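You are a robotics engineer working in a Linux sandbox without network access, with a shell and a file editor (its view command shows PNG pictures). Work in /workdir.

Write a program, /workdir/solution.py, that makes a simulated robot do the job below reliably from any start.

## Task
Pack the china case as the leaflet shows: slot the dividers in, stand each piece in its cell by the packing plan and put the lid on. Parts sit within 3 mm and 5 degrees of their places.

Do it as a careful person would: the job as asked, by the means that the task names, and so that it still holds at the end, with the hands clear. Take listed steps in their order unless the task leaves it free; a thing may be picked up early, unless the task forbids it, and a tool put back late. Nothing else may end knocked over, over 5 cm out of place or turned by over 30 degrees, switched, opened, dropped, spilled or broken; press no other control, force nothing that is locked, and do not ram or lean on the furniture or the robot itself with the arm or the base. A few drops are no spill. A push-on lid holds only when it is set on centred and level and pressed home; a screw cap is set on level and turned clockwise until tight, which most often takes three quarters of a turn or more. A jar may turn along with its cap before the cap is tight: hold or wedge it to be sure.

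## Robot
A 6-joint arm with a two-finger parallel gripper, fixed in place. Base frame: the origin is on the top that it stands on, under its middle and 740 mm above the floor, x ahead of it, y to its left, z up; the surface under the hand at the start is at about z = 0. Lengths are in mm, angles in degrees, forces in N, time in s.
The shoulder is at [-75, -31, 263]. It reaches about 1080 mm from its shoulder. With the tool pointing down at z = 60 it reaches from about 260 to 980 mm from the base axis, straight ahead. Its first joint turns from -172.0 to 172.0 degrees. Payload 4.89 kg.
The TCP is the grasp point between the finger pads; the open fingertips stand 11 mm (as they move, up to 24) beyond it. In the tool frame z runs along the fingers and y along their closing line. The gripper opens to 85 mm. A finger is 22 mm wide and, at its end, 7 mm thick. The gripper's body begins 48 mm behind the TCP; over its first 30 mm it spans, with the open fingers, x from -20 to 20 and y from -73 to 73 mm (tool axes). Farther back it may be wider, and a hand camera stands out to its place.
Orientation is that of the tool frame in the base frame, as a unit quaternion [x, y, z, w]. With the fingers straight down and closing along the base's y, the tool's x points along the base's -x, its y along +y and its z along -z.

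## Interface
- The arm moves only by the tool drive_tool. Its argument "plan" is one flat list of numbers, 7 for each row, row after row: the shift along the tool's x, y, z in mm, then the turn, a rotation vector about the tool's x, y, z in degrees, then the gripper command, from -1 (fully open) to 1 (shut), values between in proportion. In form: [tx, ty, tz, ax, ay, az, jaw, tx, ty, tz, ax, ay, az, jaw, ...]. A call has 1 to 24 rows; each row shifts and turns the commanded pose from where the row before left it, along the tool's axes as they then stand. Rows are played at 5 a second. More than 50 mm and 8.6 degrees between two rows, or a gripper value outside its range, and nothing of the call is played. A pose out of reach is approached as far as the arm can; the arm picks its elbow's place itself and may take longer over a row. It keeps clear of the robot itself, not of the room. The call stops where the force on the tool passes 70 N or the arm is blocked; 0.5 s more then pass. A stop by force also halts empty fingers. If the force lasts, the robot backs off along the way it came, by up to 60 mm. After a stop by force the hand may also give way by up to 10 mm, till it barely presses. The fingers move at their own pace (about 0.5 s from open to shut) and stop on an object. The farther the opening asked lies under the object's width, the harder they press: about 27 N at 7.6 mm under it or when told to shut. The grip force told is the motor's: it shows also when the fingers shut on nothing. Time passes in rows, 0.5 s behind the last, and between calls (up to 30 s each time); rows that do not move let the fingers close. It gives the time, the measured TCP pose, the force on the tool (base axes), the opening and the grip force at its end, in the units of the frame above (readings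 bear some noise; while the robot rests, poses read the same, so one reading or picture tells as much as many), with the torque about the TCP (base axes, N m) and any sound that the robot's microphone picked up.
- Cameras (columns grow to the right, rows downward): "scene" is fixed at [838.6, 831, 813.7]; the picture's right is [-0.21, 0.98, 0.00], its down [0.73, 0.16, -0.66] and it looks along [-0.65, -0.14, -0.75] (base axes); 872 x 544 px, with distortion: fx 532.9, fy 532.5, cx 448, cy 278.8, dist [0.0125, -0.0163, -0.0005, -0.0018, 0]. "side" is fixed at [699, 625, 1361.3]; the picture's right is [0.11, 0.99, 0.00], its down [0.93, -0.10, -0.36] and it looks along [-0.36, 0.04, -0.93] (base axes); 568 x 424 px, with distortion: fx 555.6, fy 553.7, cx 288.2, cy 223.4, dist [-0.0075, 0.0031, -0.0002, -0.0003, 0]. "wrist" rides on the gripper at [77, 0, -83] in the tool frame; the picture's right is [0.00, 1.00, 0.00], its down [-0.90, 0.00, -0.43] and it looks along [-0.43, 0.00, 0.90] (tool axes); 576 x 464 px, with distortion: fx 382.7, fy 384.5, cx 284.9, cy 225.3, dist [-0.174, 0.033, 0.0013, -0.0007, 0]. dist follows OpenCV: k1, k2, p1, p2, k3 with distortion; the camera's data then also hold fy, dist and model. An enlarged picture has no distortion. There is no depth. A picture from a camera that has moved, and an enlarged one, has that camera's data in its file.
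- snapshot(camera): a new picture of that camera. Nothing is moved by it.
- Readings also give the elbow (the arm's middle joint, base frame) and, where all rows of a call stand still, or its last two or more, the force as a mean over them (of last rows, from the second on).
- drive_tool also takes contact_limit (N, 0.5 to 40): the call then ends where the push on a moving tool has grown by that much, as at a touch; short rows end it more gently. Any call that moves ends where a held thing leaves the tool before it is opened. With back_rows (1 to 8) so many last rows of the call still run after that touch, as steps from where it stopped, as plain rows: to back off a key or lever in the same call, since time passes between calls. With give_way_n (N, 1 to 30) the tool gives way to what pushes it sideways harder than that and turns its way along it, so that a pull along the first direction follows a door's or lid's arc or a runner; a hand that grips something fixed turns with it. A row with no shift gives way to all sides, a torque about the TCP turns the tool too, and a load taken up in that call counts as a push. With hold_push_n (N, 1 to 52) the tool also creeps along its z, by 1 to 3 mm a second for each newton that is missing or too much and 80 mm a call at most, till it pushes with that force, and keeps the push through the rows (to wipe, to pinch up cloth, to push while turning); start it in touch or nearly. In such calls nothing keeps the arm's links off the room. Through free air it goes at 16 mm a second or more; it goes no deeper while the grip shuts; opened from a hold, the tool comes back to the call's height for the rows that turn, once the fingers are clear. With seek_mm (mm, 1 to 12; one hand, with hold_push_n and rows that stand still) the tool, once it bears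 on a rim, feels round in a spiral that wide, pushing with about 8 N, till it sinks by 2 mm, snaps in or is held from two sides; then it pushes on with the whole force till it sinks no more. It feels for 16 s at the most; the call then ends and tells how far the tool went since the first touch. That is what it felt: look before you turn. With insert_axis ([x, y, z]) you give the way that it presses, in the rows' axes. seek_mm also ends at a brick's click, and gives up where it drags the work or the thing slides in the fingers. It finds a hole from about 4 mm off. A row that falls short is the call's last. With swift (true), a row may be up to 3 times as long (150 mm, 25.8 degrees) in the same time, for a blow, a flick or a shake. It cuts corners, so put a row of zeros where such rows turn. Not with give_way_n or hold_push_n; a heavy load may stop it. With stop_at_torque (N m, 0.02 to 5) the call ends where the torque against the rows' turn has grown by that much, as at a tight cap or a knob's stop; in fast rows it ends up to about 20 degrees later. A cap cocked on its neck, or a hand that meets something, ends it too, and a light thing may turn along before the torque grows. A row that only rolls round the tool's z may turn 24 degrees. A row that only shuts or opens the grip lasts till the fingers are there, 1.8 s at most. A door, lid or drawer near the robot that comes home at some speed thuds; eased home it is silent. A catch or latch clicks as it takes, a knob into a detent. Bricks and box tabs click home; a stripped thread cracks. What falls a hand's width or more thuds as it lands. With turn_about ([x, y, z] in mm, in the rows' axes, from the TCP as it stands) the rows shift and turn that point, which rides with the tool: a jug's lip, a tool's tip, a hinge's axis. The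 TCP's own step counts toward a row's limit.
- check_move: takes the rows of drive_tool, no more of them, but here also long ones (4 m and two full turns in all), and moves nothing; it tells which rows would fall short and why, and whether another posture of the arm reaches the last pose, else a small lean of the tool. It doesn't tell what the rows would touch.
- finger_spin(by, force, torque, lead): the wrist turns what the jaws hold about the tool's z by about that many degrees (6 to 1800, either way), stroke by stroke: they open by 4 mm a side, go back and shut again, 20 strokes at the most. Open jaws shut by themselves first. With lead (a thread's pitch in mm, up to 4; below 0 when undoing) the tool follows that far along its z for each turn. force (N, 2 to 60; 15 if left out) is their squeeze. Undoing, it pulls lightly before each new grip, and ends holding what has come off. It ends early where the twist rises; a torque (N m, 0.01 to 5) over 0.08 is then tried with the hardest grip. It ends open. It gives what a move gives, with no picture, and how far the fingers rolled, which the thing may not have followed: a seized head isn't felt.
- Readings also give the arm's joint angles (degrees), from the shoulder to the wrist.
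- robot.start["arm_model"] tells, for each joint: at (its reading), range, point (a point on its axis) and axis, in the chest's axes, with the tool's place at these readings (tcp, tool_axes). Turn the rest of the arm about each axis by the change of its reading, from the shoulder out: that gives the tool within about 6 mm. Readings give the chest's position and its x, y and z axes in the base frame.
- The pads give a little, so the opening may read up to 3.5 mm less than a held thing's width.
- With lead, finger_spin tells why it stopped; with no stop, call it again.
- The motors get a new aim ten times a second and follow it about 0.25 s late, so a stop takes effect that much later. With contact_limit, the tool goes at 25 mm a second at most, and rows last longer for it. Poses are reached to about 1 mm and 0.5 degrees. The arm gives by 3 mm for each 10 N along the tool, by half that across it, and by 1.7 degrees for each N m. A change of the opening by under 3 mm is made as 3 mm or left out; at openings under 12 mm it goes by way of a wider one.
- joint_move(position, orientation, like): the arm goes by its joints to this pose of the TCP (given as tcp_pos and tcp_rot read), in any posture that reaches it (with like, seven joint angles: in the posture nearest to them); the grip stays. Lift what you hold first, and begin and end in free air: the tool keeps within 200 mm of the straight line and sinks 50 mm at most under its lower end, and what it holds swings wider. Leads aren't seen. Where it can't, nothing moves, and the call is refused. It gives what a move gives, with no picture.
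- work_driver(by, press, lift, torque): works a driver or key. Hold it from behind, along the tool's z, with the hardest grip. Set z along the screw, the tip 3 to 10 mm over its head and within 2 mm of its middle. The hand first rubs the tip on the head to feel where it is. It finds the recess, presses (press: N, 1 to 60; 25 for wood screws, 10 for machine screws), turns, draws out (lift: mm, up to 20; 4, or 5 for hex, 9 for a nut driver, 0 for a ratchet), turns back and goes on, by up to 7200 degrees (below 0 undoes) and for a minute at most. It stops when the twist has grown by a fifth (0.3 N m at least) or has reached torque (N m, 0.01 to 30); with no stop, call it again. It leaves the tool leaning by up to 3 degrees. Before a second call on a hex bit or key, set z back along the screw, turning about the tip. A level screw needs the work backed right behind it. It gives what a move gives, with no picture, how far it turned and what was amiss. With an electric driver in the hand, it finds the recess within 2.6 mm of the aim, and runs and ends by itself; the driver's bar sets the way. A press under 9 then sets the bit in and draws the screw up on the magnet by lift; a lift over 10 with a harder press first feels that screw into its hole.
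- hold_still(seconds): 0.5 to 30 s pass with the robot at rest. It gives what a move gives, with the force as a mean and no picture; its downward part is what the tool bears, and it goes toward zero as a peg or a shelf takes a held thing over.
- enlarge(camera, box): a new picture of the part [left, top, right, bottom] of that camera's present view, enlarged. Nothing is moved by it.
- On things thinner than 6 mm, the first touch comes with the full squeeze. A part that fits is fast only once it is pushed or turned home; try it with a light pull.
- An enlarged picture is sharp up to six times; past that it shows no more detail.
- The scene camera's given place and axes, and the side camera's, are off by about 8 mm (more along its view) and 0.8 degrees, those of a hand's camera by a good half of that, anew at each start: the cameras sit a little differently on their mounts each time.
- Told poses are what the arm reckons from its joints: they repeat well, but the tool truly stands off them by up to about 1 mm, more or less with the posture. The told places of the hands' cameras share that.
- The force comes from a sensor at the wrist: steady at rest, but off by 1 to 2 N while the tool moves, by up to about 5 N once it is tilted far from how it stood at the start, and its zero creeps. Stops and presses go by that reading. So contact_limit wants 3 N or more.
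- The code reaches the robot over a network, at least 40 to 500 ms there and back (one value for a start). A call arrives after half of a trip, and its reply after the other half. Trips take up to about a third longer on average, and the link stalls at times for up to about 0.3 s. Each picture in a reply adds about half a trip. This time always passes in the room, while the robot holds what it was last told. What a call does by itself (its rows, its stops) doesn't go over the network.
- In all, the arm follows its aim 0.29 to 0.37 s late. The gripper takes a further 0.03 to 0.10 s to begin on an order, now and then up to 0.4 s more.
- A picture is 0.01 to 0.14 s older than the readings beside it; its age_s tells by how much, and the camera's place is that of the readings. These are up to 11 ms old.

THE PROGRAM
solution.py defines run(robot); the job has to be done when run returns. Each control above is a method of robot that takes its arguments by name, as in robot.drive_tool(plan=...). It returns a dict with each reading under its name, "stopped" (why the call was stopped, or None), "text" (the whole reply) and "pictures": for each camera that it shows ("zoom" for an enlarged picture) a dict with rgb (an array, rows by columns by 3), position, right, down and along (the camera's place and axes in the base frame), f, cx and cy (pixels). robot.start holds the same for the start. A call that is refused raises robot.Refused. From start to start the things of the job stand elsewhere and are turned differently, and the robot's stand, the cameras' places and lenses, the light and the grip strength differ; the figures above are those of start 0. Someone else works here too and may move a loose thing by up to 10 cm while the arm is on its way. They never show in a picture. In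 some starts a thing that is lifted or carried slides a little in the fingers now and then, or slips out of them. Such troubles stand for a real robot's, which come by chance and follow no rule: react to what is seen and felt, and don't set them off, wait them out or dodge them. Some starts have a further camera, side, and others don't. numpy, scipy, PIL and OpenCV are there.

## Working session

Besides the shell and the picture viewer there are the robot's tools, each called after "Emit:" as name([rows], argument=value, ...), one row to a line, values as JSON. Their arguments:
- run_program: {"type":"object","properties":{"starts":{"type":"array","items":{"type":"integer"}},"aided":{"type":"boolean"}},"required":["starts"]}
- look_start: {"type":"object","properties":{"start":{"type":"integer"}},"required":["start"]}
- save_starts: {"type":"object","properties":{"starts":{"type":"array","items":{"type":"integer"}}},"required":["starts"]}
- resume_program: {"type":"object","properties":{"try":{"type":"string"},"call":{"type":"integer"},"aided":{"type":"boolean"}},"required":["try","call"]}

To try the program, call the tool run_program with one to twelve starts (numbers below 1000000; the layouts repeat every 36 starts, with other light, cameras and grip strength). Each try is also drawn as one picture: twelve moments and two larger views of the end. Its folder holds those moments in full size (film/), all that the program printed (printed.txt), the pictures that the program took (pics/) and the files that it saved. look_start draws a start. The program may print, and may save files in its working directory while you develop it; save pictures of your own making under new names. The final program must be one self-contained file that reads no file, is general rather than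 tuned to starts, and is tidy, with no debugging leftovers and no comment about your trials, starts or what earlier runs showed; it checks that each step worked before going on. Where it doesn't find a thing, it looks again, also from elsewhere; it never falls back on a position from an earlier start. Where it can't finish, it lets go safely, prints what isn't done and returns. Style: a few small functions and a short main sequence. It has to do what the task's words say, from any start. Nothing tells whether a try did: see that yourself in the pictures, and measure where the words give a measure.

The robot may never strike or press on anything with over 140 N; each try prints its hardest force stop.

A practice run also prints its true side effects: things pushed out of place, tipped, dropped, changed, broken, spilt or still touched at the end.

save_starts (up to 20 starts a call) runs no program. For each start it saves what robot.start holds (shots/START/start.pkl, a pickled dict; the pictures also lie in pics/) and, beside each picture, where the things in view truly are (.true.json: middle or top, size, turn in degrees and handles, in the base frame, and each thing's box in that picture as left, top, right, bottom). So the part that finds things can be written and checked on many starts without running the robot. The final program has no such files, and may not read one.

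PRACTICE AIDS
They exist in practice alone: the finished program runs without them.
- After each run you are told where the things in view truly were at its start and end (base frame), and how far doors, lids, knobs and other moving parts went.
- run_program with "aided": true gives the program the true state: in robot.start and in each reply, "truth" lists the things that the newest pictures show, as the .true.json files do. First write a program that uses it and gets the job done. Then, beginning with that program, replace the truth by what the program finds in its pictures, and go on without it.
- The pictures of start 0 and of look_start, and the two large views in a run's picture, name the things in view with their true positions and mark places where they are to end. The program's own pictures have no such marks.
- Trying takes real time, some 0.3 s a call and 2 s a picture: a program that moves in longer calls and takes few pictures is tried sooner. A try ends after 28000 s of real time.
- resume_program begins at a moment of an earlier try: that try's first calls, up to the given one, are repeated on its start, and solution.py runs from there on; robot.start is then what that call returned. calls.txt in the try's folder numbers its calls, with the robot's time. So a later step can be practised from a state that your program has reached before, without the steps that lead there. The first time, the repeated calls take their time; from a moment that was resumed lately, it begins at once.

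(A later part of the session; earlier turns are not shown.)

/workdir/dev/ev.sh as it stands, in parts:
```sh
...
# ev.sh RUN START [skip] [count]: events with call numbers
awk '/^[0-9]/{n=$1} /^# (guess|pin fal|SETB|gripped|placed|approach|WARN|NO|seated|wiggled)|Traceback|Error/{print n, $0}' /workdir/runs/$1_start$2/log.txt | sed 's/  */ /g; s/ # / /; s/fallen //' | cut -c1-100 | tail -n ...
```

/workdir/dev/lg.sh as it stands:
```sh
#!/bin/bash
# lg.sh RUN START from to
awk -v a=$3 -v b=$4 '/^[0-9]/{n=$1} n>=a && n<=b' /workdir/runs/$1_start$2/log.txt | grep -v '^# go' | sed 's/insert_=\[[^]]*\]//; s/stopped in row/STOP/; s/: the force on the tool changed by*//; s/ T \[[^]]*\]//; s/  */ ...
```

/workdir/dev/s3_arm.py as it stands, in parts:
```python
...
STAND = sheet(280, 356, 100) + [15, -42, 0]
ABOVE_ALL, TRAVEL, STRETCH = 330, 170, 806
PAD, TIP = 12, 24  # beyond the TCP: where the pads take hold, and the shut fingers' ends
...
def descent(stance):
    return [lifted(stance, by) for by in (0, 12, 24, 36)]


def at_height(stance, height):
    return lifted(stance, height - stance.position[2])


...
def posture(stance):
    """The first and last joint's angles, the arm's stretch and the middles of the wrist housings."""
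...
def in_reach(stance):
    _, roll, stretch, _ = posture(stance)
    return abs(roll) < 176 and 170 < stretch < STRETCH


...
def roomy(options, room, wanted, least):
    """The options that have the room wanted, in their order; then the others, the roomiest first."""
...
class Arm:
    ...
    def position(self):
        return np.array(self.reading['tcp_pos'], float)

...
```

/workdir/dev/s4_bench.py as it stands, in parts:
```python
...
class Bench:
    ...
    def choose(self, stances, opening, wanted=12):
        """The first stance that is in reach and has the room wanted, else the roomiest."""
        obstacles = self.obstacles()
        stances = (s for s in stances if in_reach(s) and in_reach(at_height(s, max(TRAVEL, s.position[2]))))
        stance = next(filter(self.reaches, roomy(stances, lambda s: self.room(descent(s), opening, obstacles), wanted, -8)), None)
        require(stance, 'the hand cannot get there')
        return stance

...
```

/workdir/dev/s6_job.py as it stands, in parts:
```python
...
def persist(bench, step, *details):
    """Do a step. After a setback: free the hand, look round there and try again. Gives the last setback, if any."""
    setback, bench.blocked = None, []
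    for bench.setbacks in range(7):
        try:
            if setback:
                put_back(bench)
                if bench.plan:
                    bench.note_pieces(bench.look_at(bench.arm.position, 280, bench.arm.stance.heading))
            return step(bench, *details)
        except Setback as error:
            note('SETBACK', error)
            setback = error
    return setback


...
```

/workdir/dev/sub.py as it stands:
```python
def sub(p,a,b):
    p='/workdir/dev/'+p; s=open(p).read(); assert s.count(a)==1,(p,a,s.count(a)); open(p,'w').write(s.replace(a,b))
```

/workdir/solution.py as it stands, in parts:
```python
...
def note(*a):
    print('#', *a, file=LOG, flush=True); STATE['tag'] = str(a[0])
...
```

```bash
cd /workdir; python3 dev/ver.py 029; python3 dev/sum.py 029 | cut -c1-220 | head -40
```

```text
1009 n8+4 piece 1.5 div 1.0 lid 1.0 z73 tilt 0 | 118:short divider SLIP
2016 n8+4 piece 1.7 div 1.3 lid 1.0 z73 tilt 0 | 
2017 n8+4 piece 2.0 div 0.8 lid 1.0 z73 tilt 0 | 
2018 n8+4 piece 1.8 div 0.8 lid 1.0 z73 tilt 0 | 
2019 n8+4 piece 1.7 div 0.8 lid 0.0 z73 tilt 0 | 501:fingers missed the lid
2020 n8+4 piece 1.6 div 1.3 lid 1.0 z73 tilt 0 | 469:thing is in the way at the cordial cup
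2021 n8+4 piece 2.2 div 1.1 lid 1.0 z73 tilt 0 | 
2022 n8+4 piece 2.1 div 1.0 lid 1.4 z73 tilt 0 | 
2023 n8+4 piece 1.9 div 0.8 lid 0.0 z73 tilt 0 | 
2024 n8+4 piece 1.9 div 1.3 lid 1.0 z73 tilt 0 | 
2025 n8+4 piece 2.2 div 0.2 lid 1.0 z73 tilt 0 | 
2026 n8+4 piece 2.0 div 1.8 lid 1.0 z73 tilt 0 | 
== 029_start1009
  SHIFT@88 long divider [ 39.    0.5 -25.2   3. ]->[ 39.3   0.5 -23.    0. ]
  SLIP 118 t140 r7  [427.9  73.2 135.2] h129.9 F [0.1, -0.4, -0.2] T [0.03, 0
  @118 # SETBACK the short divider slipped out of the fingers
  # slid short divider [ 2.7 -0.  -0.  -0. ] 0.79 0   short divider [-15.8   0.1 -21.9] yaw 1 tilt 0
  @198 # wiggled 1 0.6
  # slid blue egg cup [ 0.5 -0.   4.3  0. ] 0.77 0   egg cup [ -0.5  -0.1 -33.3] yaw -72 tilt 0
  # sits [ 0.6 -1.6] white 0.84 0.9
  @527 # drawn [30.  0.  0.]
== 029_start2016
  @137 # wiggled 1 1.0
  # sits [-1.5 -0.3] white 0.89 0.96
  # sits [-1.7 -0.2] white 0.91 1.0
== 029_start2017
  SHIFT@277 egg cup [ -1.7   0.1 -38.6   0. ]->[ -1.2  -0.2 -33.9   0. ]
  @484 # drawn [30.  0.  0.]
== 029_start2018
  # sits [0.2 1.8] yellow 0.93 0.87
  # sits [1.2 1. ] blue 0.84 0.85
  # sits [-0.1 -1.5] red 0.86 0.83
  # sits [1.2 1.1] blue 0.85 0.84
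  # sits [-0.2 -1.5] red 0.87 0.85
  @503 # WARN tight [8.]
  @503 # drawn [43. 25.  0.]
  SHIFT@510 china case lid [ -4.4  -0.  -35.2   0. ]->[ -2.4   0.4 -35.    0. ]
== 029_start2019
  @87 # wiggled 1 -0.2
  SHIFT@122 short divider [-18.5  -0.3 -21.5   0. ]->[-19.1  -0.  -24.6   2. ]
  @501 # SETBACK the fingers missed the lid
  SHIFT@539 china case lid [ -2.5  -0.3 -35.1   0. ]->[ -2.1   0.8 -47.5   0. ]
  # slid lid [ -0.6  -0.  -12.2  -0.1] 0.77 -10   china case lid [ -2.1   0.8 -47.5] yaw 0 tilt 0
== 029_start2020
  @185 # wiggled 1 -0.6
  @469 # SETBACK something is in the way at the cordial cup
== 029_start2021
  @141 # wiggled 1 0.6
  @184 # wiggled 1 -0.4
  # sits [1.7 1.3] blue 0.83 0.93
  # sits [1.5 0.5] white 0.89 0.97
  # sits [1.2 1.1] blue 0.78 0.95
```

View /workdir/runs/029_start2016/film.png

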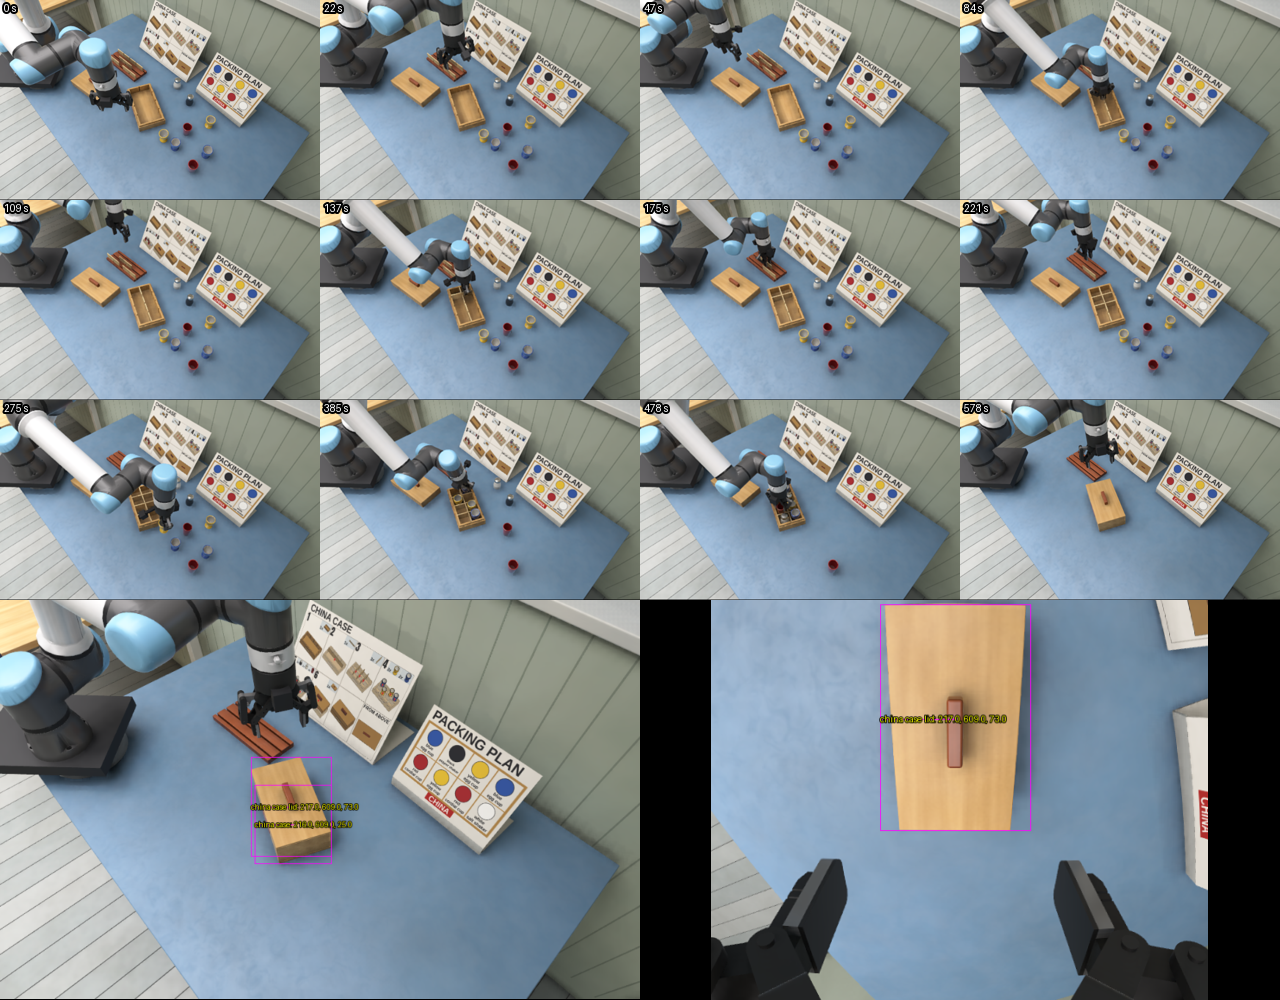

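View /workdir/start0/pics/000_scene.png

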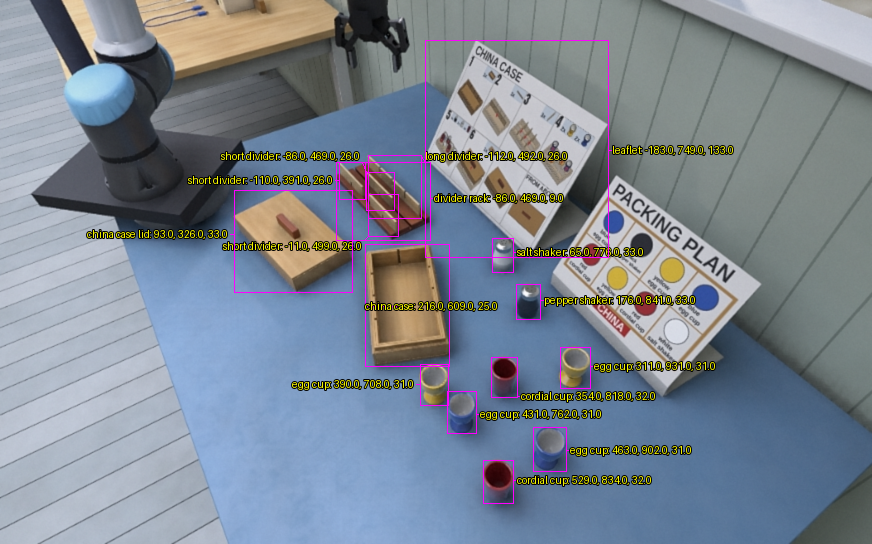

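Emit:
run_program(starts=[2027,2028,2029,2030,2031,2032,2033,2034,2035,2036,2038,2040], aided=true)

```text
start 2027: the program ran to its end; ended at 734 s after 573 calls; force stops 0; side effects: none; picture: runs/030_start2027/film.png
truly, at the start (base frame, mm): china case middle [552.0, -96.0, 25.0], turned -134.0 degrees; long divider middle [443.0, 134.0, 26.0], turned -37.0 degrees; short divider middle [343.0, 122.0, 26.0], turned -37.0 degrees; short divider middle [459.0, 34.0, 26.0], turned -37.0 degrees; short divider middle [422.0, 106.0, 26.0], turned -37.0 degrees; egg cup middle [890.0, -260.0, 31.0], turned 50.0 degrees; egg cup middle [541.0, -427.0, 31.0], turned -126.0 degrees; egg cup middle [775.0, -478.0, 31.0], turned -10.0 degrees; egg cup middle [757.0, -115.0, 31.0], turned 130.0 degrees; cordial cup middle [695.0, -320.0, 32.0], turned 55.0 degrees; cordial cup middle [868.0, -394.0, 32.0], turned 97.0 degrees; salt shaker middle [605.0, -276.0, 33.0], turned -91.0 degrees; pepper shaker middle [789.0, -183.0, 33.0], turned 63.0 degrees; china case lid middle [280.0, -21.0, 33.0], turned -36.0 degrees
truly, at the end (base frame, mm): china case middle [553.0, -96.0, 25.0], turned -134.0 degrees; long divider middle [552.0, -96.0, 29.0], turned 46.0 degrees; short divider middle [591.0, -56.0, 29.0], turned -44.0 degrees; short divider middle [514.0, -137.0, 29.0], turned 136.0 degrees; short divider middle [552.0, -96.0, 29.0], turned 136.0 degrees; egg cup middle [515.0, -176.0, 39.0], turned 72.0 degrees; egg cup middle [630.0, -56.0, 39.0], turned -80.0 degrees; egg cup middle [553.0, -135.0, 39.0], turned 35.0 degrees; egg cup middle [552.0, -57.0, 39.0], turned 176.0 degrees; cordial cup middle [513.0, -99.0, 40.0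], turned 101.0 degrees; cordial cup middle [590.0, -17.0, 40.0], turned 53.0 degrees; salt shaker middle [475.0, -138.0, 41.0], turned -46.0 degrees; pepper shaker middle [591.0, -95.0, 41.0], turned 108.0 degrees; china case lid middle [553.0, -96.0, 73.0], turned 46.0 degrees; divider rack middle [422.0, 105.0, 9.0], turned -37.0 degrees; leaflet middle [643.0, 273.0, 133.0], turned -48.0 degrees

start 2028: the program ran to its end; ended at 820 s after 533 calls; force stops 0; side effects: none; picture: runs/030_start2028/film.png
truly, at the start (base frame, mm): china case middle [700.0, -192.0, 25.0], turned -117.0 degrees; long divider middle [493.0, 76.0, 26.0], turned -43.0 degrees; short divider middle [392.0, 74.0, 26.0], turned -43.0 degrees; short divider middle [499.0, -25.0, 26.0], turned -43.0 degrees; short divider middle [469.0, 50.0, 26.0], turned -43.0 degrees; egg cup middle [842.0, -265.0, 31.0], turned -60.0 degrees; egg cup middle [963.0, -517.0, 31.0], turned -38.0 degrees; egg cup middle [940.0, -213.0, 31.0], turned -43.0 degrees; egg cup middle [720.0, -549.0, 31.0], turned -87.0 degrees; cordial cup middle [746.0, -388.0, 32.0], turned -109.0 degrees; cordial cup middle [909.0, -357.0, 32.0], turned 61.0 degrees; salt shaker middle [1029.0, -316.0, 33.0], turned -129.0 degrees; pepper shaker middle [683.0, -456.0, 33.0], turned 84.0 degrees; china case lid middle [347.0, -79.0, 33.0], turned 150.0 degrees; divider rack middle [469.0, 50.0, 9.0], turned -43.0 degrees
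truly, at the end (base frame, mm): china case middle [700.0, -192.0, 25.0], turned -117.0 degrees; long divider middle [700.0, -192.0, 29.0], turned -117.0 degrees; short divider middle [725.0, -142.0, 29.0], turned 153.0 degrees; short divider middle [674.0, -242.0, 29.0], turned 153.0 degrees; short divider middle [700.0, -192.0, 29.0], turned 153.0 degrees; egg cup middle [686.0, -280.0, 39.0], turned -16.0 degrees; egg cup middle [763.0, -130.0, 39.0], turned -13.0 degrees; egg cup middle [689.0, -154.0, 39.0], turned -88.0 degrees; egg cup middle [711.0, -228.0, 39.0], turned -132.0 degrees; cordial cup middle [662.0, -204.0, 40.0], turned -153.0 degrees; cordial cup middle [713.0, -104.0, 40.0], turned 52.0 degrees; salt shaker middle [636.0, -255.0, 41.0], turned -114.0 degrees; pepper shaker middle [737.0, -179.0, 41.0], turned 129.0 degrees; china case lid middle [700.0, -193.0, 73.0], turned 63.0 degrees; leaflet middle [774.0, 143.0, 133.0], turned -44.0 degrees

start 2029: the program ran to its end; ended at 737 s after 539 calls; force stops 0; side effects: none; picture: runs/030_start2029/film.png
truly, at the start (base frame, mm): china case middle [581.0, -175.0, 25.0], turned -112.0 degrees; long divider middle [483.0, 164.0, 26.0], turned -36.0 degrees; short divider middle [383.0, 150.0, 26.0], turned -36.0 degrees; short divider middle [502.0, 64.0, 26.0], turned -36.0 degrees; short divider middle [463.0, 135.0, 26.0], turned -36.0 degrees; egg cup middle [866.0, -131.0, 31.0], turned 147.0 degrees; egg cup middle [955.0, -337.0, 31.0], turned 139.0 degrees; egg cup middle [863.0, -568.0, 31.0], turned -161.0 degrees; egg cup middle [747.0, -256.0, 31.0], turned -19.0 degrees; cordial cup middle [710.0, -596.0, 32.0], turned -56.0 degrees; cordial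 cup middle [882.0, -306.0, 32.0], turned -28.0 degrees; salt shaker middle [752.0, -383.0, 33.0], turned -141.0 degrees; pepper shaker middle [836.0, -216.0, 33.0], turned 79.0 degrees; china case lid middle [331.0, -47.0, 33.0], turned -56.0 degrees
truly, at the end (base frame, mm): china case middle [581.0, -175.0, 25.0], turned -112.0 degrees; long divider middle [581.0, -175.0, 29.0], turned -112.0 degrees; short divider middle [602.0, -124.0, 29.0], turned 158.0 degrees; short divider middle [560.0, -227.0, 29.0], turned 158.0 degrees; short divider middle [581.0, -175.0, 29.0], turned 159.0 degrees; egg cup middle [638.0, -109.0, 39.0], turned 106.0 degrees; egg cup middle [576.0, -265.0, 39.0], turned -176.0 degrees; egg cup middle [596.0, -213.0, 39.0], turned 163.0 degrees; egg cup middle [566.0, -139.0, 39.0], turned -65.0 degrees; cordial cup middle [586.0, -88.0, 40.0], turned -12.0 degrees; cordial cup middle [545.0, -192.0, 40.0], turned 17.0 degrees; salt shaker middle [525.0, -242.0, 41.0], turned -95.0 degrees; pepper shaker middle [617.0, -161.0, 41.0], turned 44.0 degrees; china case lid middle [581.0, -174.0, 73.0], turned -112.0 degrees; leaflet middle [718.0, 181.0, 133.0], turned -49.0 degrees

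start 2030: the program ran to its end; ended at 651 s after 545 calls; force stops 0; side effects: none; picture: runs/030_start2030/film.png
truly, at the start (base frame, mm): china case middle [604.0, -180.0, 25.0], turned -46.0 degrees; long divider middle [497.0, 162.0, 26.0], turned -22.0 degrees; short divider middle [403.0, 124.0, 26.0], turned -22.0 degrees; short divider middle [539.0, 70.0, 26.0], turned -22.0 degrees; short divider middle [484.0, 129.0, 26.0], turned -22.0 degrees; egg cup middle [789.0, -269.0, 31.0], turned -61.0 degrees; egg cup middle [560.0, -396.0, 31.0], turned 44.0 degrees; egg cup middle [677.0, -499.0, 31.0], turned -31.0 degrees; egg cup middle [706.0, -321.0, 31.0], turned -88.0 degrees; cordial cup middle [759.0, -169.0, 32.0], turned -127.0 degrees; cordial cup middle [893.0, -164.0, 32.0], turned 66.0 degrees; salt shaker middle [748.0, -44.0, 33.0], turned 14.0 degrees; pepper shaker middle [502.0, -247.0, 33.0], turned 152.0 degrees; china case lid middle [306.0, -146.0, 33.0], turned -61.0 degrees; leaflet middle [751.0, 176.0, 133.0], turned -44.0 degrees; divider rack middle [484.0, 129.0, 9.0], turned -22.0 degrees
truly, at the end (base frame, mm): china case middle [604.0, -180.0, 25.0], turned -46.0 degrees; long divider middle [604.0, -180.0, 29.0], turned 134.0 degrees; short divider middle [565.0, -139.0, 29.0], turned 44.0 degrees; short divider middle [643.0, -220.0, 29.0], turned 44.0 degrees; short divider middle [604.0, -179.0, 29.0], turned 44.0 degrees; egg cup middle [566.0, -101.0, 39.0], turned -17.0 degrees; egg cup middle [681.0, -222.0, 39.0], turned 88.0 degrees; egg cup middle [643.0, -181.0, 39.0], turned -75.0 degrees; egg cup middle [563.0, -179.0, 39.0], turned -133.0 degrees; cordial cup middle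 [524.0, -139.0, 40.0], turned -172.0 degrees; cordial cup middle [602.0, -220.0, 40.0], turned 21.0 degrees; salt shaker middle [640.0, -260.0, 41.0], turned 58.0 degrees; pepper shaker middle [604.0, -140.0, 41.0], turned 108.0 degrees; china case lid middle [604.0, -179.0, 73.0], turned -46.0 degrees

start 2031: the program ran to its end; ended at 617 s after 519 calls; force stops 0; side effects: none; picture: runs/030_start2031/film.png
truly, at the start (base frame, mm): china case middle [616.0, -242.0, 25.0], turned -40.0 degrees; long divider middle [503.0, 134.0, 26.0], turned -37.0 degrees; short divider middle [403.0, 123.0, 26.0], turned -37.0 degrees; short divider middle [519.0, 35.0, 26.0], turned -37.0 degrees; short divider middle [482.0, 107.0, 26.0], turned -37.0 degrees; egg cup middle [966.0, -340.0, 31.0], turned -137.0 degrees; egg cup middle [821.0, -269.0, 31.0], turned -177.0 degrees; egg cup middle [920.0, -272.0, 31.0], turned 57.0 degrees; egg cup middle [838.0, -492.0, 31.0], turned -39.0 degrees; cordial cup middle [892.0, -406.0, 32.0], turned 82.0 degrees; cordial cup middle [608.0, -424.0, 32.0], turned 35.0 degrees; salt shaker middle [753.0, -382.0, 33.0], turned 158.0 degrees; pepper shaker middle [694.0, -446.0, 33.0], turned 20.0 degrees; china case lid middle [301.0, -84.0, 33.0], turned -49.0 degrees
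truly, at the end (base frame, mm): china case middle [616.0, -243.0, 25.0], turned -40.0 degrees; long divider middle [615.0, -243.0, 29.0], turned -40.0 degrees; short divider middle [573.0, -207.0, 29.0], turned 50.0 degrees; short divider middle [658.0, -280.0, 29.0], turned 50.0 degrees; short divider middle [616.0, -243.0, 29.0], turned 50.0 degrees; egg cup middle [571.0, -167.0, 39.0], turned -161.0 degrees; egg cup middle [697.0, -276.0, 39.0], turned 139.0 degrees; egg cup middle [656.0, -240.0, 39.0], turned 72.0 degrees; egg cup middle [577.0, -245.0, 39.0], turned -34.0 degrees; cordial cup middle [534.0, -210.0, 40.0], turned 78.0 degrees; cordial cup middle [618.0, -282.0, 40.0], turned -9.0 degrees; salt shaker middle [662.0, -318.0, 41.0], turned -157.0 degrees; pepper shaker middle [613.0, -203.0, 41.0], turned 65.0 degrees; china case lid middle [616.0, -242.0, 73.0], turned -40.0 degrees

start 2032: the program ran to its end; ended at 653 s after 552 calls; force stops 0; side effects: none; picture: runs/030_start2032/film.png
truly, at the start (base frame, mm): china case middle [585.0, -261.0, 25.0], turned -179.0 degrees; long divider middle [854.0, -426.0, 26.0], turned 155.0 degrees; short divider middle [950.0, -393.0, 26.0], turned 155.0 degrees; short divider middle [817.0, -332.0, 26.0], turned 155.0 degrees; short divider middle [869.0, -394.0, 26.0], turned 155.0 degrees; egg cup middle [652.0, -142.0, 31.0], turned 159.0 degrees; egg cup middle [323.0, -311.0, 31.0], turned -99.0 degrees; egg cup middle [188.0, -274.0, 31.0], turned -117.0 degrees; egg cup middle [447.0, -454.0, 31.0], turned 136.0 degrees; cordial cup middle [478.0, -100.0, 32.0], turned -175.0 degrees; cordial cup middle [250.0, -17.0, 32.0], turned -59.0 degrees; salt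 shaker middle [251.0, -397.0, 33.0], turned 39.0 degrees; pepper shaker middle [137.0, -370.0, 33.0], turned 164.0 degrees; china case lid middle [901.0, -99.0, 33.0], turned 176.0 degrees
truly, at the end (base frame, mm): china case middle [585.0, -261.0, 25.0], turned -179.0 degrees; long divider middle [585.0, -262.0, 29.0], turned -179.0 degrees; short divider middle [529.0, -262.0, 29.0], turned 91.0 degrees; short divider middle [640.0, -261.0, 29.0], turned 91.0 degrees; short divider middle [585.0, -261.0, 29.0], turned 91.0 degrees; egg cup middle [669.0, -288.0, 39.0], turned 114.0 degrees; egg cup middle [501.0, -289.0, 39.0], turned -142.0 degrees; egg cup middle [557.0, -288.0, 39.0], turned -162.0 degrees; egg cup middle [612.0, -232.0, 39.0], turned 91.0 degrees; cordial cup middle [557.0, -233.0, 40.0], turned -131.0 degrees; cordial cup middle [667.0, -232.0, 40.0], turned -54.0 degrees; salt shaker middle [500.0, -235.0, 41.0], turned 84.0 degrees; pepper shaker middle [614.0, -289.0, 41.0], turned 119.0 degrees; china case lid middle [585.0, -261.0, 73.0], turned -179.0 degrees

start 2033: the program ran to its end; ended at 851 s after 633 calls; force stops 0; side effects: none; picture: runs/030_start2033/film.png
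truly, at the start (base frame, mm): china case middle [639.0, -198.0, 25.0], turned -50.0 degrees; long divider middle [456.0, 91.0, 26.0], turned -36.0 degrees; short divider middle [356.0, 78.0, 26.0], turned -36.0 degrees; short divider middle [474.0, -8.0, 26.0], turned -36.0 degrees; short divider middle [435.0, 63.0, 26.0], turned -36.0 degrees; egg cup middle [753.0, -134.0, 31.0], turned 116.0 degrees; egg cup middle [657.0, -498.0, 31.0], turned 2.0 degrees; egg cup middle [782.0, -338.0, 31.0], turned -164.0 degrees; egg cup middle [913.0, -248.0, 31.0], turned 123.0 degrees; cordial cup middle [804.0, -475.0, 32.0], turned -28.0 degrees; cordial cup middle [705.0, -571.0, 32.0], turned 138.0 degrees; salt shaker middle [973.0, -398.0, 33.0], turned -39.0 degrees; pepper shaker middle [486.0, -244.0, 33.0], turned 4.0 degrees; china case lid middle [308.0, -70.0, 33.0], turned 129.0 degrees; leaflet middle [695.0, 146.0, 133.0], turned -46.0 degrees; divider rack middle [435.0, 63.0, 9.0], turned -36.0 degrees
truly, at the end (base frame, mm): china case middle [638.0, -199.0, 25.0], turned -50.0 degrees; long divider middle [638.0, -199.0, 29.0], turned 130.0 degrees; short divider middle [602.0, -156.0, 29.0], turned 40.0 degrees; short divider middle [674.0, -242.0, 29.0], turned 40.0 degrees; short divider middle [638.0, -199.0, 29.0], turned 40.0 degrees; egg cup middle [713.0, -245.0, 39.0], turned 69.0 degrees; egg cup middle [606.0, -117.0, 39.0], turned -78.0 degrees; egg cup middle [678.0, -201.0, 39.0], turned -120.0 degrees; egg cup middle [599.0, -196.0, 39.0], turned 167.0 degrees; cordial cup middle [563.0, -152.0, 40.0], turned 15.0 degrees; cordial cup middle [635.0, -238.0, 40.0], turned -176.0 degrees; salt shaker middle [672.0, -280.0, 41.0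], turned -74.0 degrees; pepper shaker middle [642.0, -160.0, 41.0], turned 48.0 degrees; china case lid middle [639.0, -199.0, 73.0], turned 130.0 degrees; leaflet middle [695.0, 146.0, 133.0], turned -46.0 degrees

start 2034: the program ran to its end; ended at 809 s after 527 calls; force stops 0; side effects: none; picture: runs/030_start2034/film.png
truly, at the start (base frame, mm): china case middle [629.0, -244.0, 25.0], turned -69.0 degrees; long divider middle [531.0, 112.0, 26.0], turned -45.0 degrees; short divider middle [430.0, 114.0, 26.0], turned -45.0 degrees; short divider middle [532.0, 10.0, 26.0], turned -45.0 degrees; short divider middle [506.0, 87.0, 26.0], turned -45.0 degrees; egg cup middle [895.0, -433.0, 31.0], turned 25.0 degrees; egg cup middle [518.0, -425.0, 31.0], turned -28.0 degrees; egg cup middle [803.0, -582.0, 31.0], turned 20.0 degrees; egg cup middle [897.0, -339.0, 31.0], turned -50.0 degrees; cordial cup middle [996.0, -361.0, 32.0], turned 155.0 degrees; cordial cup middle [745.0, -433.0, 32.0], turned -35.0 degrees; salt shaker middle [849.0, -222.0, 33.0], turned -39.0 degrees; pepper shaker middle [808.0, -328.0, 33.0], turned 93.0 degrees; china case lid middle [307.0, -142.0, 33.0], turned -19.0 degrees
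truly, at the end (base frame, mm): china case middle [629.0, -245.0, 25.0], turned -69.0 degrees; long divider middle [629.0, -245.0, 29.0], turned -69.0 degrees; short divider middle [609.0, -193.0, 29.0], turned 21.0 degrees; short divider middle [650.0, -298.0, 29.0], turned 21.0 degrees; short divider middle [629.0, -245.0, 29.0], turned 21.0 degrees; egg cup middle [625.0, -158.0, 39.0], turned -42.0 degrees; egg cup middle [686.0, -314.0, 39.0], turned 18.0 degrees; egg cup middle [592.0, -230.0, 39.0], turned -54.0 degrees; egg cup middle [664.0, -261.0, 39.0], turned -65.0 degrees; cordial cup middle [614.0, -280.0, 40.0], turned 90.0 degrees; cordial cup middle [573.0, -178.0, 40.0], turned -79.0 degrees; salt shaker middle [632.0, -334.0, 41.0], turned -85.0 degrees; pepper shaker middle [646.0, -209.0, 41.0], turned 136.0 degrees; china case lid middle [629.0, -246.0, 73.0], turned -69.0 degrees

start 2035: the program ran to its end; ended at 590 s after 513 calls; force stops 0; side effects: none; picture: runs/030_start2035/film.png
truly, at the start (base frame, mm): china case middle [647.0, -148.0, 25.0], turned -55.0 degrees; long divider middle [458.0, 149.0, 26.0], turned -52.0 degrees; short divider middle [357.0, 163.0, 26.0], turned -52.0 degrees; short divider middle [447.0, 48.0, 26.0], turned -52.0 degrees; short divider middle [430.0, 127.0, 26.0], turned -52.0 degrees; egg cup middle [690.0, 15.0, 31.0], turned 52.0 degrees; egg cup middle [830.0, -493.0, 31.0], turned -141.0 degrees; egg cup middle [872.0, -143.0, 31.0], turned -109.0 degrees; egg cup middle [705.0, -444.0, 31.0], turned 153.0 degrees; cordial cup middle [928.0, -233.0, 32.0], turned 110.0 degrees; cordial cup middle [554.0, -379.0, 32.0], turned -158.0 degrees; salt shaker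 middle [851.0, -366.0, 33.0], turned 169.0 degrees; pepper shaker middle [920.0, -325.0, 33.0], turned 66.0 degrees; china case lid middle [291.0, -37.0, 33.0], turned -63.0 degrees; divider rack middle [430.0, 127.0, 9.0], turned -52.0 degrees; leaflet middle [754.0, 173.0, 133.0], turned -45.0 degrees
truly, at the end (base frame, mm): china case middle [647.0, -148.0, 25.0], turned -55.0 degrees; long divider middle [648.0, -148.0, 29.0], turned -55.0 degrees; short divider middle [615.0, -102.0, 29.0], turned 35.0 degrees; short divider middle [648.0, -148.0, 29.0], turned 35.0 degrees; short divider middle [680.0, -193.0, 29.0], turned 35.0 degrees; egg cup middle [718.0, -199.0, 39.0], turned 7.0 degrees; egg cup middle [622.0, -64.0, 39.0], turned -146.0 degrees; egg cup middle [686.0, -155.0, 39.0], turned -154.0 degrees; egg cup middle [608.0, -141.0, 39.0], turned 108.0 degrees; cordial cup middle [576.0, -95.0, 40.0], turned 154.0 degrees; cordial cup middle [641.0, -187.0, 40.0], turned -113.0 degrees; salt shaker middle [674.0, -233.0, 41.0], turned -146.0 degrees; pepper shaker middle [653.0, -110.0, 41.0], turned 51.0 degrees; china case lid middle [648.0, -147.0, 73.0], turned -55.0 degrees; leaflet middle [754.0, 173.0, 133.0], turned -45.0 degrees

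start 2036: the program ran to its end; ended at 617 s after 548 calls; force stops 0; side effects: none; picture: runs/030_start2036/film.png
truly, at the start (base frame, mm): china case middle [548.0, -203.0, 25.0], turned 22.0 degrees; long divider middle [498.0, 125.0, 26.0], turned -44.0 degrees; short divider middle [396.0, 126.0, 26.0], turned -44.0 degrees; short divider middle [501.0, 24.0, 26.0], turned -44.0 degrees; short divider middle [473.0, 100.0, 26.0], turned -44.0 degrees; egg cup middle [827.0, -471.0, 31.0], turned 48.0 degrees; egg cup middle [931.0, -376.0, 31.0], turned 19.0 degrees; egg cup middle [689.0, -355.0, 31.0], turned -7.0 degrees; egg cup middle [811.0, -98.0, 31.0], turned -11.0 degrees; cordial cup middle [745.0, -218.0, 32.0], turned -123.0 degrees; cordial cup middle [577.0, -475.0, 32.0], turned -76.0 degrees; salt shaker middle [820.0, -296.0, 33.0], turned 4.0 degrees; pepper shaker middle [778.0, -539.0, 33.0], turned -115.0 degrees; china case lid middle [290.0, -50.0, 33.0], turned -60.0 degrees
truly, at the end (base frame, mm): china case middle [545.0, -204.0, 25.0], turned 22.0 degrees; long divider middle [545.0, -203.0, 29.0], turned 22.0 degrees; short divider middle [493.0, -225.0, 29.0], turned -68.0 degrees; short divider middle [597.0, -183.0, 29.0], turned -68.0 degrees; short divider middle [545.0, -204.0, 29.0], turned -68.0 degrees; egg cup middle [613.0, -147.0, 39.0], turned -3.0 degrees; egg cup middle [457.0, -209.0, 39.0], turned 57.0 degrees; egg cup middle [560.0, -168.0, 39.0], turned -52.0 degrees; egg cup middle [530.0, -241.0, 39.0], turned -56.0 degrees; cordial cup middle [477.0, -261.0, 40.0], turned -87.0 degrees; cordial cup middle [582.0, -220.0, 40.0], turned -31.0 degrees; salt shaker middle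 [634.0, -199.0, 41.0], turned 48.0 degrees; pepper shaker middle [509.0, -189.0, 41.0], turned -70.0 degrees; china case lid middle [545.0, -203.0, 73.0], turned 22.0 degrees; divider rack middle [473.0, 100.0, 9.0], turned -44.0 degrees

start 2038: the program ran to its end; ended at 636 s after 516 calls; force stops 0; side effects: none; picture: runs/030_start2038/film.png
truly, at the start (base frame, mm): china case middle [691.0, 165.0, 25.0], turned -46.0 degrees; long divider middle [929.0, 245.0, 26.0], turned -148.0 degrees; short divider middle [955.0, 343.0, 26.0], turned -148.0 degrees; short divider middle [830.0, 267.0, 26.0], turned -148.0 degrees; short divider middle [911.0, 275.0, 26.0], turned -148.0 degrees; egg cup middle [420.0, 38.0, 31.0], turned -50.0 degrees; egg cup middle [423.0, -299.0, 31.0], turned -105.0 degrees; egg cup middle [229.0, -64.0, 31.0], turned -80.0 degrees; egg cup middle [330.0, 68.0, 31.0], turned 75.0 degrees; cordial cup middle [499.0, -59.0, 32.0], turned -91.0 degrees; cordial cup middle [552.0, 112.0, 32.0], turned 47.0 degrees; salt shaker middle [272.0, -158.0, 33.0], turned -37.0 degrees; pepper shaker middle [589.0, 24.0, 33.0], turned -45.0 degrees; china case lid middle [768.0, 462.0, 33.0], turned -161.0 degrees; packing plan middle [647.0, -137.0, 113.0], turned -141.0 degrees
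truly, at the end (base frame, mm): china case middle [692.0, 164.0, 25.0], turned -46.0 degrees; long divider middle [692.0, 164.0, 29.0], turned 134.0 degrees; short divider middle [731.0, 124.0, 29.0], turned -136.0 degrees; short divider middle [653.0, 205.0, 29.0], turned -136.0 degrees; short divider middle [692.0, 164.0, 29.0], turned -136.0 degrees; egg cup middle [653.0, 244.0, 39.0], turned -95.0 degrees; egg cup middle [770.0, 123.0, 39.0], turned -145.0 degrees; egg cup middle [731.0, 163.0, 39.0], turned -95.0 degrees; egg cup middle [652.0, 165.0, 39.0], turned 121.0 degrees; cordial cup middle [691.0, 124.0, 40.0], turned -48.0 degrees; cordial cup middle [614.0, 206.0, 40.0], turned 1.0 degrees; salt shaker middle [729.0, 84.0, 41.0], turned -43.0 degrees; pepper shaker middle [693.0, 204.0, 41.0], turned -90.0 degrees; china case lid middle [691.0, 165.0, 73.0], turned 134.0 degrees; packing plan middle [647.0, -137.0, 113.0], turned -141.0 degrees; leaflet middle [987.0, 62.0, 133.0], turned -135.0 degrees

start 2040: the program ran to its end; ended at 759 s after 536 calls; force stops 0; side effects: none; picture: runs/030_start2040/film.png
truly, at the start (base frame, mm): china case middle [589.0, -172.0, 25.0], turned -46.0 degrees; long divider middle [497.0, 165.0, 26.0], turned -48.0 degrees; short divider middle [396.0, 172.0, 26.0], turned -48.0 degrees; short divider middle [494.0, 64.0, 26.0], turned -48.0 degrees; short divider middle [471.0, 141.0, 26.0], turned -48.0 degrees; egg cup middle [632.0, 9.0, 31.0], turned 64.0 degrees; egg cup middle [798.0, -506.0, 31.0], turned -51.0 degrees; egg cup middle [771.0, -383.0, 31.0], turned -125.0 degrees; egg cup middle [656.0, -426.0, 31.0], turned 57.0 degrees; cordial cup middle [757.0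, -124.0, 32.0], turned -98.0 degrees; cordial cup middle [890.0, -220.0, 32.0], turned -122.0 degrees; salt shaker middle [808.0, -272.0, 33.0], turned 129.0 degrees; pepper shaker middle [567.0, -324.0, 33.0], turned -98.0 degrees; china case lid middle [347.0, 29.0, 33.0], turned -43.0 degrees
truly, at the end (base frame, mm): china case middle [589.0, -172.0, 25.0], turned -46.0 degrees; long divider middle [589.0, -172.0, 29.0], turned 134.0 degrees; short divider middle [550.0, -132.0, 29.0], turned -136.0 degrees; short divider middle [627.0, -212.0, 29.0], turned -136.0 degrees; short divider middle [589.0, -172.0, 29.0], turned -136.0 degrees; egg cup middle [667.0, -214.0, 39.0], turned 109.0 degrees; egg cup middle [550.0, -92.0, 39.0], turned -95.0 degrees; egg cup middle [549.0, -171.0, 39.0], turned -170.0 degrees; egg cup middle [629.0, -172.0, 39.0], turned 10.0 degrees; cordial cup middle [589.0, -212.0, 40.0], turned -144.0 degrees; cordial cup middle [512.0, -132.0, 40.0], turned -78.0 degrees; salt shaker middle [628.0, -252.0, 41.0], turned 173.0 degrees; pepper shaker middle [589.0, -133.0, 41.0], turned -53.0 degrees; china case lid middle [589.0, -171.0, 73.0], turned -46.0 degrees
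```

```bash
cd /workdir; python3 dev/ver.py 030
```

```text
2027 n8+4 piece 2.3 div 1.0 lid 0.0 z73 tilt 0 | 
2028 n8+4 piece 2.1 div 0.6 lid 1.0 z73 tilt 0 | 
2029 n8+4 piece 1.7 div 0.9 lid 1.0 z73 tilt 0 | 299:blue egg cup is no longer there
2030 n8+4 piece 2.2 div 1.0 lid 1.0 z73 tilt 0 | 
2031 n8+4 piece 1.5 div 1.3 lid 1.0 z73 tilt 0 | 
2032 n8+4 piece 1.6 div 1.4 lid 0.0 z73 tilt 0 | 492:fingers missed the lid
2033 n8+4 piece 2.0 div 0.1 lid 1.0 z73 tilt 0 | 357:blue egg cup SLIP
2034 n8+4 piece 1.6 div 1.2 lid 1.0 z73 tilt 0 | 
2035 n8+4 piece 1.8 div 1.2 lid 1.4 z73 tilt 0 | 
2036 n8+4 piece 0.8 div 1.0 lid 1.0 z73 tilt 0 | 342:blue egg cup SLIP
2038 n8+4 piece 1.2 div 0.7 lid 1.4 z73 tilt 0 | 
2040 n8+4 piece 1.8 div 0.9 lid 1.0 z73 tilt 0 | 
```

```bash
cd /workdir; for r in 029_start2019:501 029_start2020:469 030_start2032:492; do n=${r#*:}; d=${r%:*}; echo == $d; dev/lg.sh ${d%_start*} ${d#*_start} $((n-3)) $((n+9)) 130 | grep -v "pic\|r1 "; done; echo; for f in runs/02[3-6]_start*/log.txt runs/029*/log.txt runs/030*/log.txt; do grep -H -B1 "left the tool" $f | awk -v f=$f 'NR%3==1{p=$0} /left the tool/{print f, p; print "     ", $0}' | sed 's/ F \[[^]]*\]//; s/ T \[[^]]*\]//; s/runs.//g; s/.log.txt[-:]*//g; s/  */ /g; s/: the held thing left the tool//' | cut -c1-170 | grep stopped; done
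```

```text
== 029_start2019
498 t640 r2 [374.8 -40.1 118.3] h158.8 F [0.1, 0.2, 0.7] o 36.5 
500 t644 r10 contact=4 [375.2 -40.6 68. ] h158.8 F [0.0, 0.1, 0.6] o 36.5 
# SETBACK the fingers missed the lid
503 t648 r6 [374.7 -40.3 170.5] h158.8 F [0.2, 0.3, -0.6] o 14.1 
507 t651 r4 [374.3 -39.8 280. ] h158.8 F [0.1, 0.0, -0.4] o 84.7 
== 029_start2020
466 t637 r2 [ 179.5 -598.1 119.1] h93.4 F [-0.4, 0.5, 0.2] o 59.2 
469 t641 r10 contact=4 [ 179.6 -597.2 86.9] h93.4 F [-0.2, 0.2, 0.3] o 59.2 out of reach, approached as far as the arm can: row 7 
# SETBACK something is in the way at the cordial cup
471 t644 r5 [ 180.2 -597.3 170.2] h93.4 F [-0.5, 0.0, 0.0] o 73.1 
475 t647 r4 [ 180.6 -598. 280.4] h93.4 F [-0.5, 0.2, 0.4] o 85.3 
== 030_start2032
489 t574 r2 [900.8 -98.6 118.4] h175.6 F [0.1, 0.9, -0.5] o 36.3 
491 t577 r9 contact=4 [900.6 -98.1 68.7] h175.6 F [-0.1, 1.8, -0.5] o 36.3 
# SETBACK the fingers missed the lid
494 t582 r6 [901. -98.1 170.4] h175.6 F [0.3, 1.2, -0.5] o 14.1 
498 t585 r4 [900.9 -98.3 279.8] h175.6 F [-0.1, 1.2, -1.4] o 85.1 

 023_start50209 t300 r7 [519. 76.4 152.2] h157.7 o 0.0 stopped in row 7; th 
 023_start50602 t795 r6 [ 306.3 -147.7 140. ] h-61.2 o 0.0 stopped in row 5; th 
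 023_start58685 t914 r6 [768.3 462. 138.7] h18.2 o 0.0 stopped in row 5; th 
 023_start9394 t482 r6 [ 823.4 -464.6 155.7] h-76.0 o 0.0 stopped in row 6; th 
 024_start14395 t498 r6 [747.3 -43.9 146.6] h39.9 o 0.0 stopped in row 5; th 
 024_start17400 t471 r12 [ 823.5 -292.1 168. ] h108.1 o 0.0 stopped in row 6; th 
 025_start39316 t439 r6 [ 803.8 -636.3 147.3] h136.3 o 0.0 stopped in row 5; th 
 025_start39470 t624 r6 [ 762.6 -328.8 169.5] h128.4 o 0.0 stopped in row 6; th 
 025_start42507 t686 r11 [ 483.2 -111.7 169.9] h-60.8 o 0.0 stopped in row 6; th heard: thud 
 025_start88518 t640 r1 [901.3 -97.6 88.9] h176.0 o 0.0 stopped in row 1; th | china case lid [ 0.2 1.4 -55.9] yaw 0 tilt 0
 026_start1009277 t340 r7 [ 551.8 -188.9 169. ] h2.2 o 0.0 stopped in row 7; th heard: thud 
 026_start1013162 t258 r7 [504.3 31.8 134.5] h108.8 o 0.0 stopped in row 6; th 
 026_start1024169 t288 r7 [ 852.1 -386.6 168.7] h155.0 o 0.0 stopped in row 7; th 
 026_start1024417 t689 r6 [ 136.9 -370.1 152.2] h-93.1 o 0.0 stopped in row 6; th 
 026_start1024550 t882 r7 [ 681.4 -114.2 124.3] h4.7 o 0.0 stopped in row 5; th 
 026_start1024624 t993 r7 [ 711.6 -115.9 109. ] h-3.0 o 0.0 stopped in row 5; th 
 026_start102679 t89 r7 [556.5 84.6 125.9] h134.6 o 0.0 stopped in row 5; th 
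 029_start1009118 t140 r7 [427.9 73.2 135.2] h129.9 o 0.0 stopped in row 6; th 
 030_start2033357 t496 r6 [ 657.1 -498.1 165. ] h39.8 o 0.0 stopped in row 6; th 
 030_start2036342 t396 r6 [ 928.2 -375.7 143.6] h160.8 o 0.0 stopped in row 5; th 
```

```bash
cd /workdir; grep -l "Traceback" runs/02[3-9]*/log.txt runs/03*/log.txt; grep -c "out of reach" runs/02[4-6]*/log.txt runs/029*/log.txt runs/03*/log.txt | grep -v ":0"; python3 - <<'E'
exec(open('/workdir/dev/sub.py').read())
sub('s4_bench.py','''        """The first stance that is in reach and has the room wanted, else the roomiest."""
        obstacles = self.obstacles()
        stances = (s for s in stances if in_reach(s) and in_reach(at_height(s, max(TRAVEL, s.position[2]))))
        stance = next(filter(self.reaches, roomy(stances, lambda s: self.room(descent(s), opening, obstacles), wanted, -8)), None)
''','''        """The first stance that is in reach and leaves the hand and its last joint the room wanted, else the roomiest."""
        def room(stance):
            return min(self.room(descent(stance), opening, obstacles), ROLL - 1 - abs(posture(stance)[1]))

        obstacles = self.obstacles()
        stances = (s for s in stances if in_reach(s) and in_reach(at_height(s, max(TRAVEL, s.position[2]))))
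        stance = next(filter(self.reaches, roomy(stances, room, wanted, -8)), None)
''')
sub('s3_arm.py','ABOVE_ALL, TRAVEL, STRETCH = 330, 170, 806','ABOVE_ALL, TRAVEL = 330, 170  # heights of the TCP\nSTRETCH, ROLL = 806, 176  # the most for the arm and for its last joint')
sub('s3_arm.py','abs(roll) < 176','abs(roll) < ROLL')
sub('s6_job.py','''        except Setback as error:
            note('SETBACK', error)''','''        except (Setback, ValueError, cv2.error) as error:  # the latter two: a picture that nothing can be fitted to
            note('SETBACK', error)''')
E
cat dev/build.sh; dev/build.sh; python3 -m pyflakes solution.py 2>&1 | head; awk 'length>135' solution.py | wc -l; grep -n "#" solution.py | cut -c1-170
```

```text
runs/026_start1011/log.txt:1
runs/026_start1012/log.txt:1
runs/029_start2020/log.txt:1
#!/bin/bash
cd /workdir
if [ "$1" = dbg ]; then cat dev/s[1-9]_*.py dev/dbg.py $2 > solution.py; else cat dev/s[1-9]_*.py | grep -v '^ *note(' > solution.py; fi
python3 -m py_compile solution.py && wc -l solution.py
1339 solution.py
python3.13: No module named pyflakes
1
16:# ---------------------------------------------------------------- geometry
69:# ---------------------------------------------------------------- the things
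71:# parts: convex point sets whose outlines show, the uppermost first.
72:# probes: (colour, weight, points, heights); a probe counts where the colour shows at all its heights.
73:# edge: the colour step from outside to inside of the outline. bulk: points that the hand keeps off.
86:ROWS = (-35, 35, 0)  # the rack's grooves
117:# What the hand carries, with its x along the hand's heading. The pads close at pinch on width.
118:# slack: how far the outline in the fingers may be fitted (x, y, z, pitch).
119:# end: a point on the end that shows a lengthwise slide. bottom: points that keep off the things below.
124:    pinch = 76 - length / 2  # its rear end is then under the camera; it sags a little about the pads
142:# circles: those that show whole from above. ink: its colour on the plan, against the paper's.
151:CONTENTS = ('yellow', 'yellow', 'blue', 'blue', 'dark', 'white', 'red', 'red')  # in the leaflet's order
154:SLOPE = 3.5  # of a piece's axis when it lies on its side
182:# ---------------------------------------------------------------- seeing
197:        brown=(warm & (a > .27 + .39 * b) | (b > .25) & (a > .05 + .72 * b)) & ~red,  # glossy, it turns pink
319:    guess, slack = np.append(guess, 0.), np.append(slack, .05)  # the last value: edges seem shifted by the blur
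370:    lens = (view.frame()[0] - end) @ axes  # from behind, the outline ends at the lower corner
393:    return values * [1, 0, 1, 1], met[0]  # the fingers keep it in their middle
535:# ---------------------------------------------------------------- moving
539:ABOVE_ALL, TRAVEL = 330, 170  # heights of the TCP
540:STRETCH, ROLL = 806, 176  # the most for the arm and for its last joint
541:PAD, TIP = 12, 24  # beyond the TCP: where the pads take hold, and the shut fingers' ends
544:# The fingers point down; the camera faces along heading; tilt swings the fingers that way, lean to its left.
751:# ---------------------------------------------------------------- the table
759:        self.fitted, self.packed = set(), set()  # the dividers and lid that are in place; the cells that are filled
760:        self.held = None  # the item in the fingers and the stance at which it was taken
761:        self.setbacks, self.blocked = 0, []  # in the present step; the grips at which the fingers met something too early
892:            if thing is CASE and CASE.name in self.poses:  # the label stays on its side
932:# ---------------------------------------------------------------- handling
987:    aside = PITCH / 2 * (-1) ** bench.setbacks  # no slot is in line with the item, and a new try has a new background
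1058:# ---------------------------------------------------------------- what has fallen
1060:RIGHTING = ((0, -50), (0, -43), (180, 35), (0, -58), (180, 24))  # turn and tilt of grips that can stand a piece up
1165:# ---------------------------------------------------------------- the job
1310:        except (Setback, ValueError, cv2.error) as error:  # the latter two: a picture that nothing can be fitted to
```

```bash
cd /workdir; for s in 1011 1012; do grep -B3 -A3 "out of reach" runs/026_start$s/log.txt | sed 's/ F \[[^]]*\]//; s/ T \[[^]]*\]//; s/  */ /g' | cut -c1-170; echo; done; cat > dev/lint.py <<'E'
import ast,re
src=open('/workdir/solution.py').read(); t=ast.parse(src)
for f in ast.walk(t):
    if isinstance(f,ast.FunctionDef):
        st={n.id for n in ast.walk(f) if isinstance(n,ast.Name) and isinstance(n.ctx,ast.Store)}|{a.arg for a in f.args.args}
        ld={n.id for n in ast.walk(f) if isinstance(n,ast.Name) and isinstance(n.ctx,ast.Load)}
        u=st-ld-{'_','self'}
        if u: print('unused',f.name,u)
        if len(re.findall(r'\b'+f.name+r'\b',src))<2 and f.name not in('run',): print('uncalled',f.name)
        if f.end_lineno-f.lineno>24: print('long',f.name,f.end_lineno-f.lineno)
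for n in t.body:
    if isinstance(n,ast.Assign):
        for m in ast.walk(n):
            if isinstance(m,ast.Name) and isinstance(m.ctx,ast.Store) and len(re.findall(r'\b'+m.id+r'\b',src))<2: print('unused const',m.id)
for i,l in enumerate(src.split('\n')):
    if len(l)>130: print('line',i+1,len(l))
E
python3 dev/lint.py
```

```text
371 t484 r15 [ 810. -636.3 170.6] h127.2 o 60.8 
372 t485 r2 [ 809.3 -635.7 118.1] h127.3 o 60.8 
373 pic wrist 
374 t486 r1 [ 809.3 -635.7 118.2] h127.3 o 60.8 out of reach, approached as far as the arm can: row 1 (row 1: joint 6 at its end (1 is at the shoulder); short by 7.0 mm a
375 t490 r11 contact=4 [ 805.8 -634.6 68.3] h127.3 o 60.8 
376 t492 r1 [ 805.8 -634.6 68.6] h127.3 o 44.5 | egg cup [ -4.8 0.9 -37.6] yaw 49 tilt 0
# gripped blue egg cup

351 t462 r10 contact=4 [ 247.4 -891.9 67.9] h88.7 o 61.2 
352 t464 r1 [ 247.4 -891.9 68.3] h88.7 o 43.6 | egg cup [ -2.1 1.4 -37.3] yaw 66 tilt 0
# gripped blue egg cup
353 t467 r6 [ 248.8 -891.2 152.3] h88.7 o 43.6 out of reach, approached as far as the arm can: row 6 (row 6: joint 6 at its end (1 is at the shoulder); short by 17.0 mm a
# SETBACK the blue egg cup slipped out of the fingers
354 t468 r1 [ 248.7 -891.2 152.2] h88.7 o 43.6 | egg cup [ -2.8 0.6 -37.2] yaw 66 tilt 1
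355 t470 r2 [ 248.9 -891.3 170.3] h88.7 o 43.6 | egg cup [ -2.7 0.8 -37.3] yaw 66 tilt 1

long fit 29
unused set_down {'left'}
long survey 27
line 163 133
line 590 131
line 809 131
line 1281 137
```

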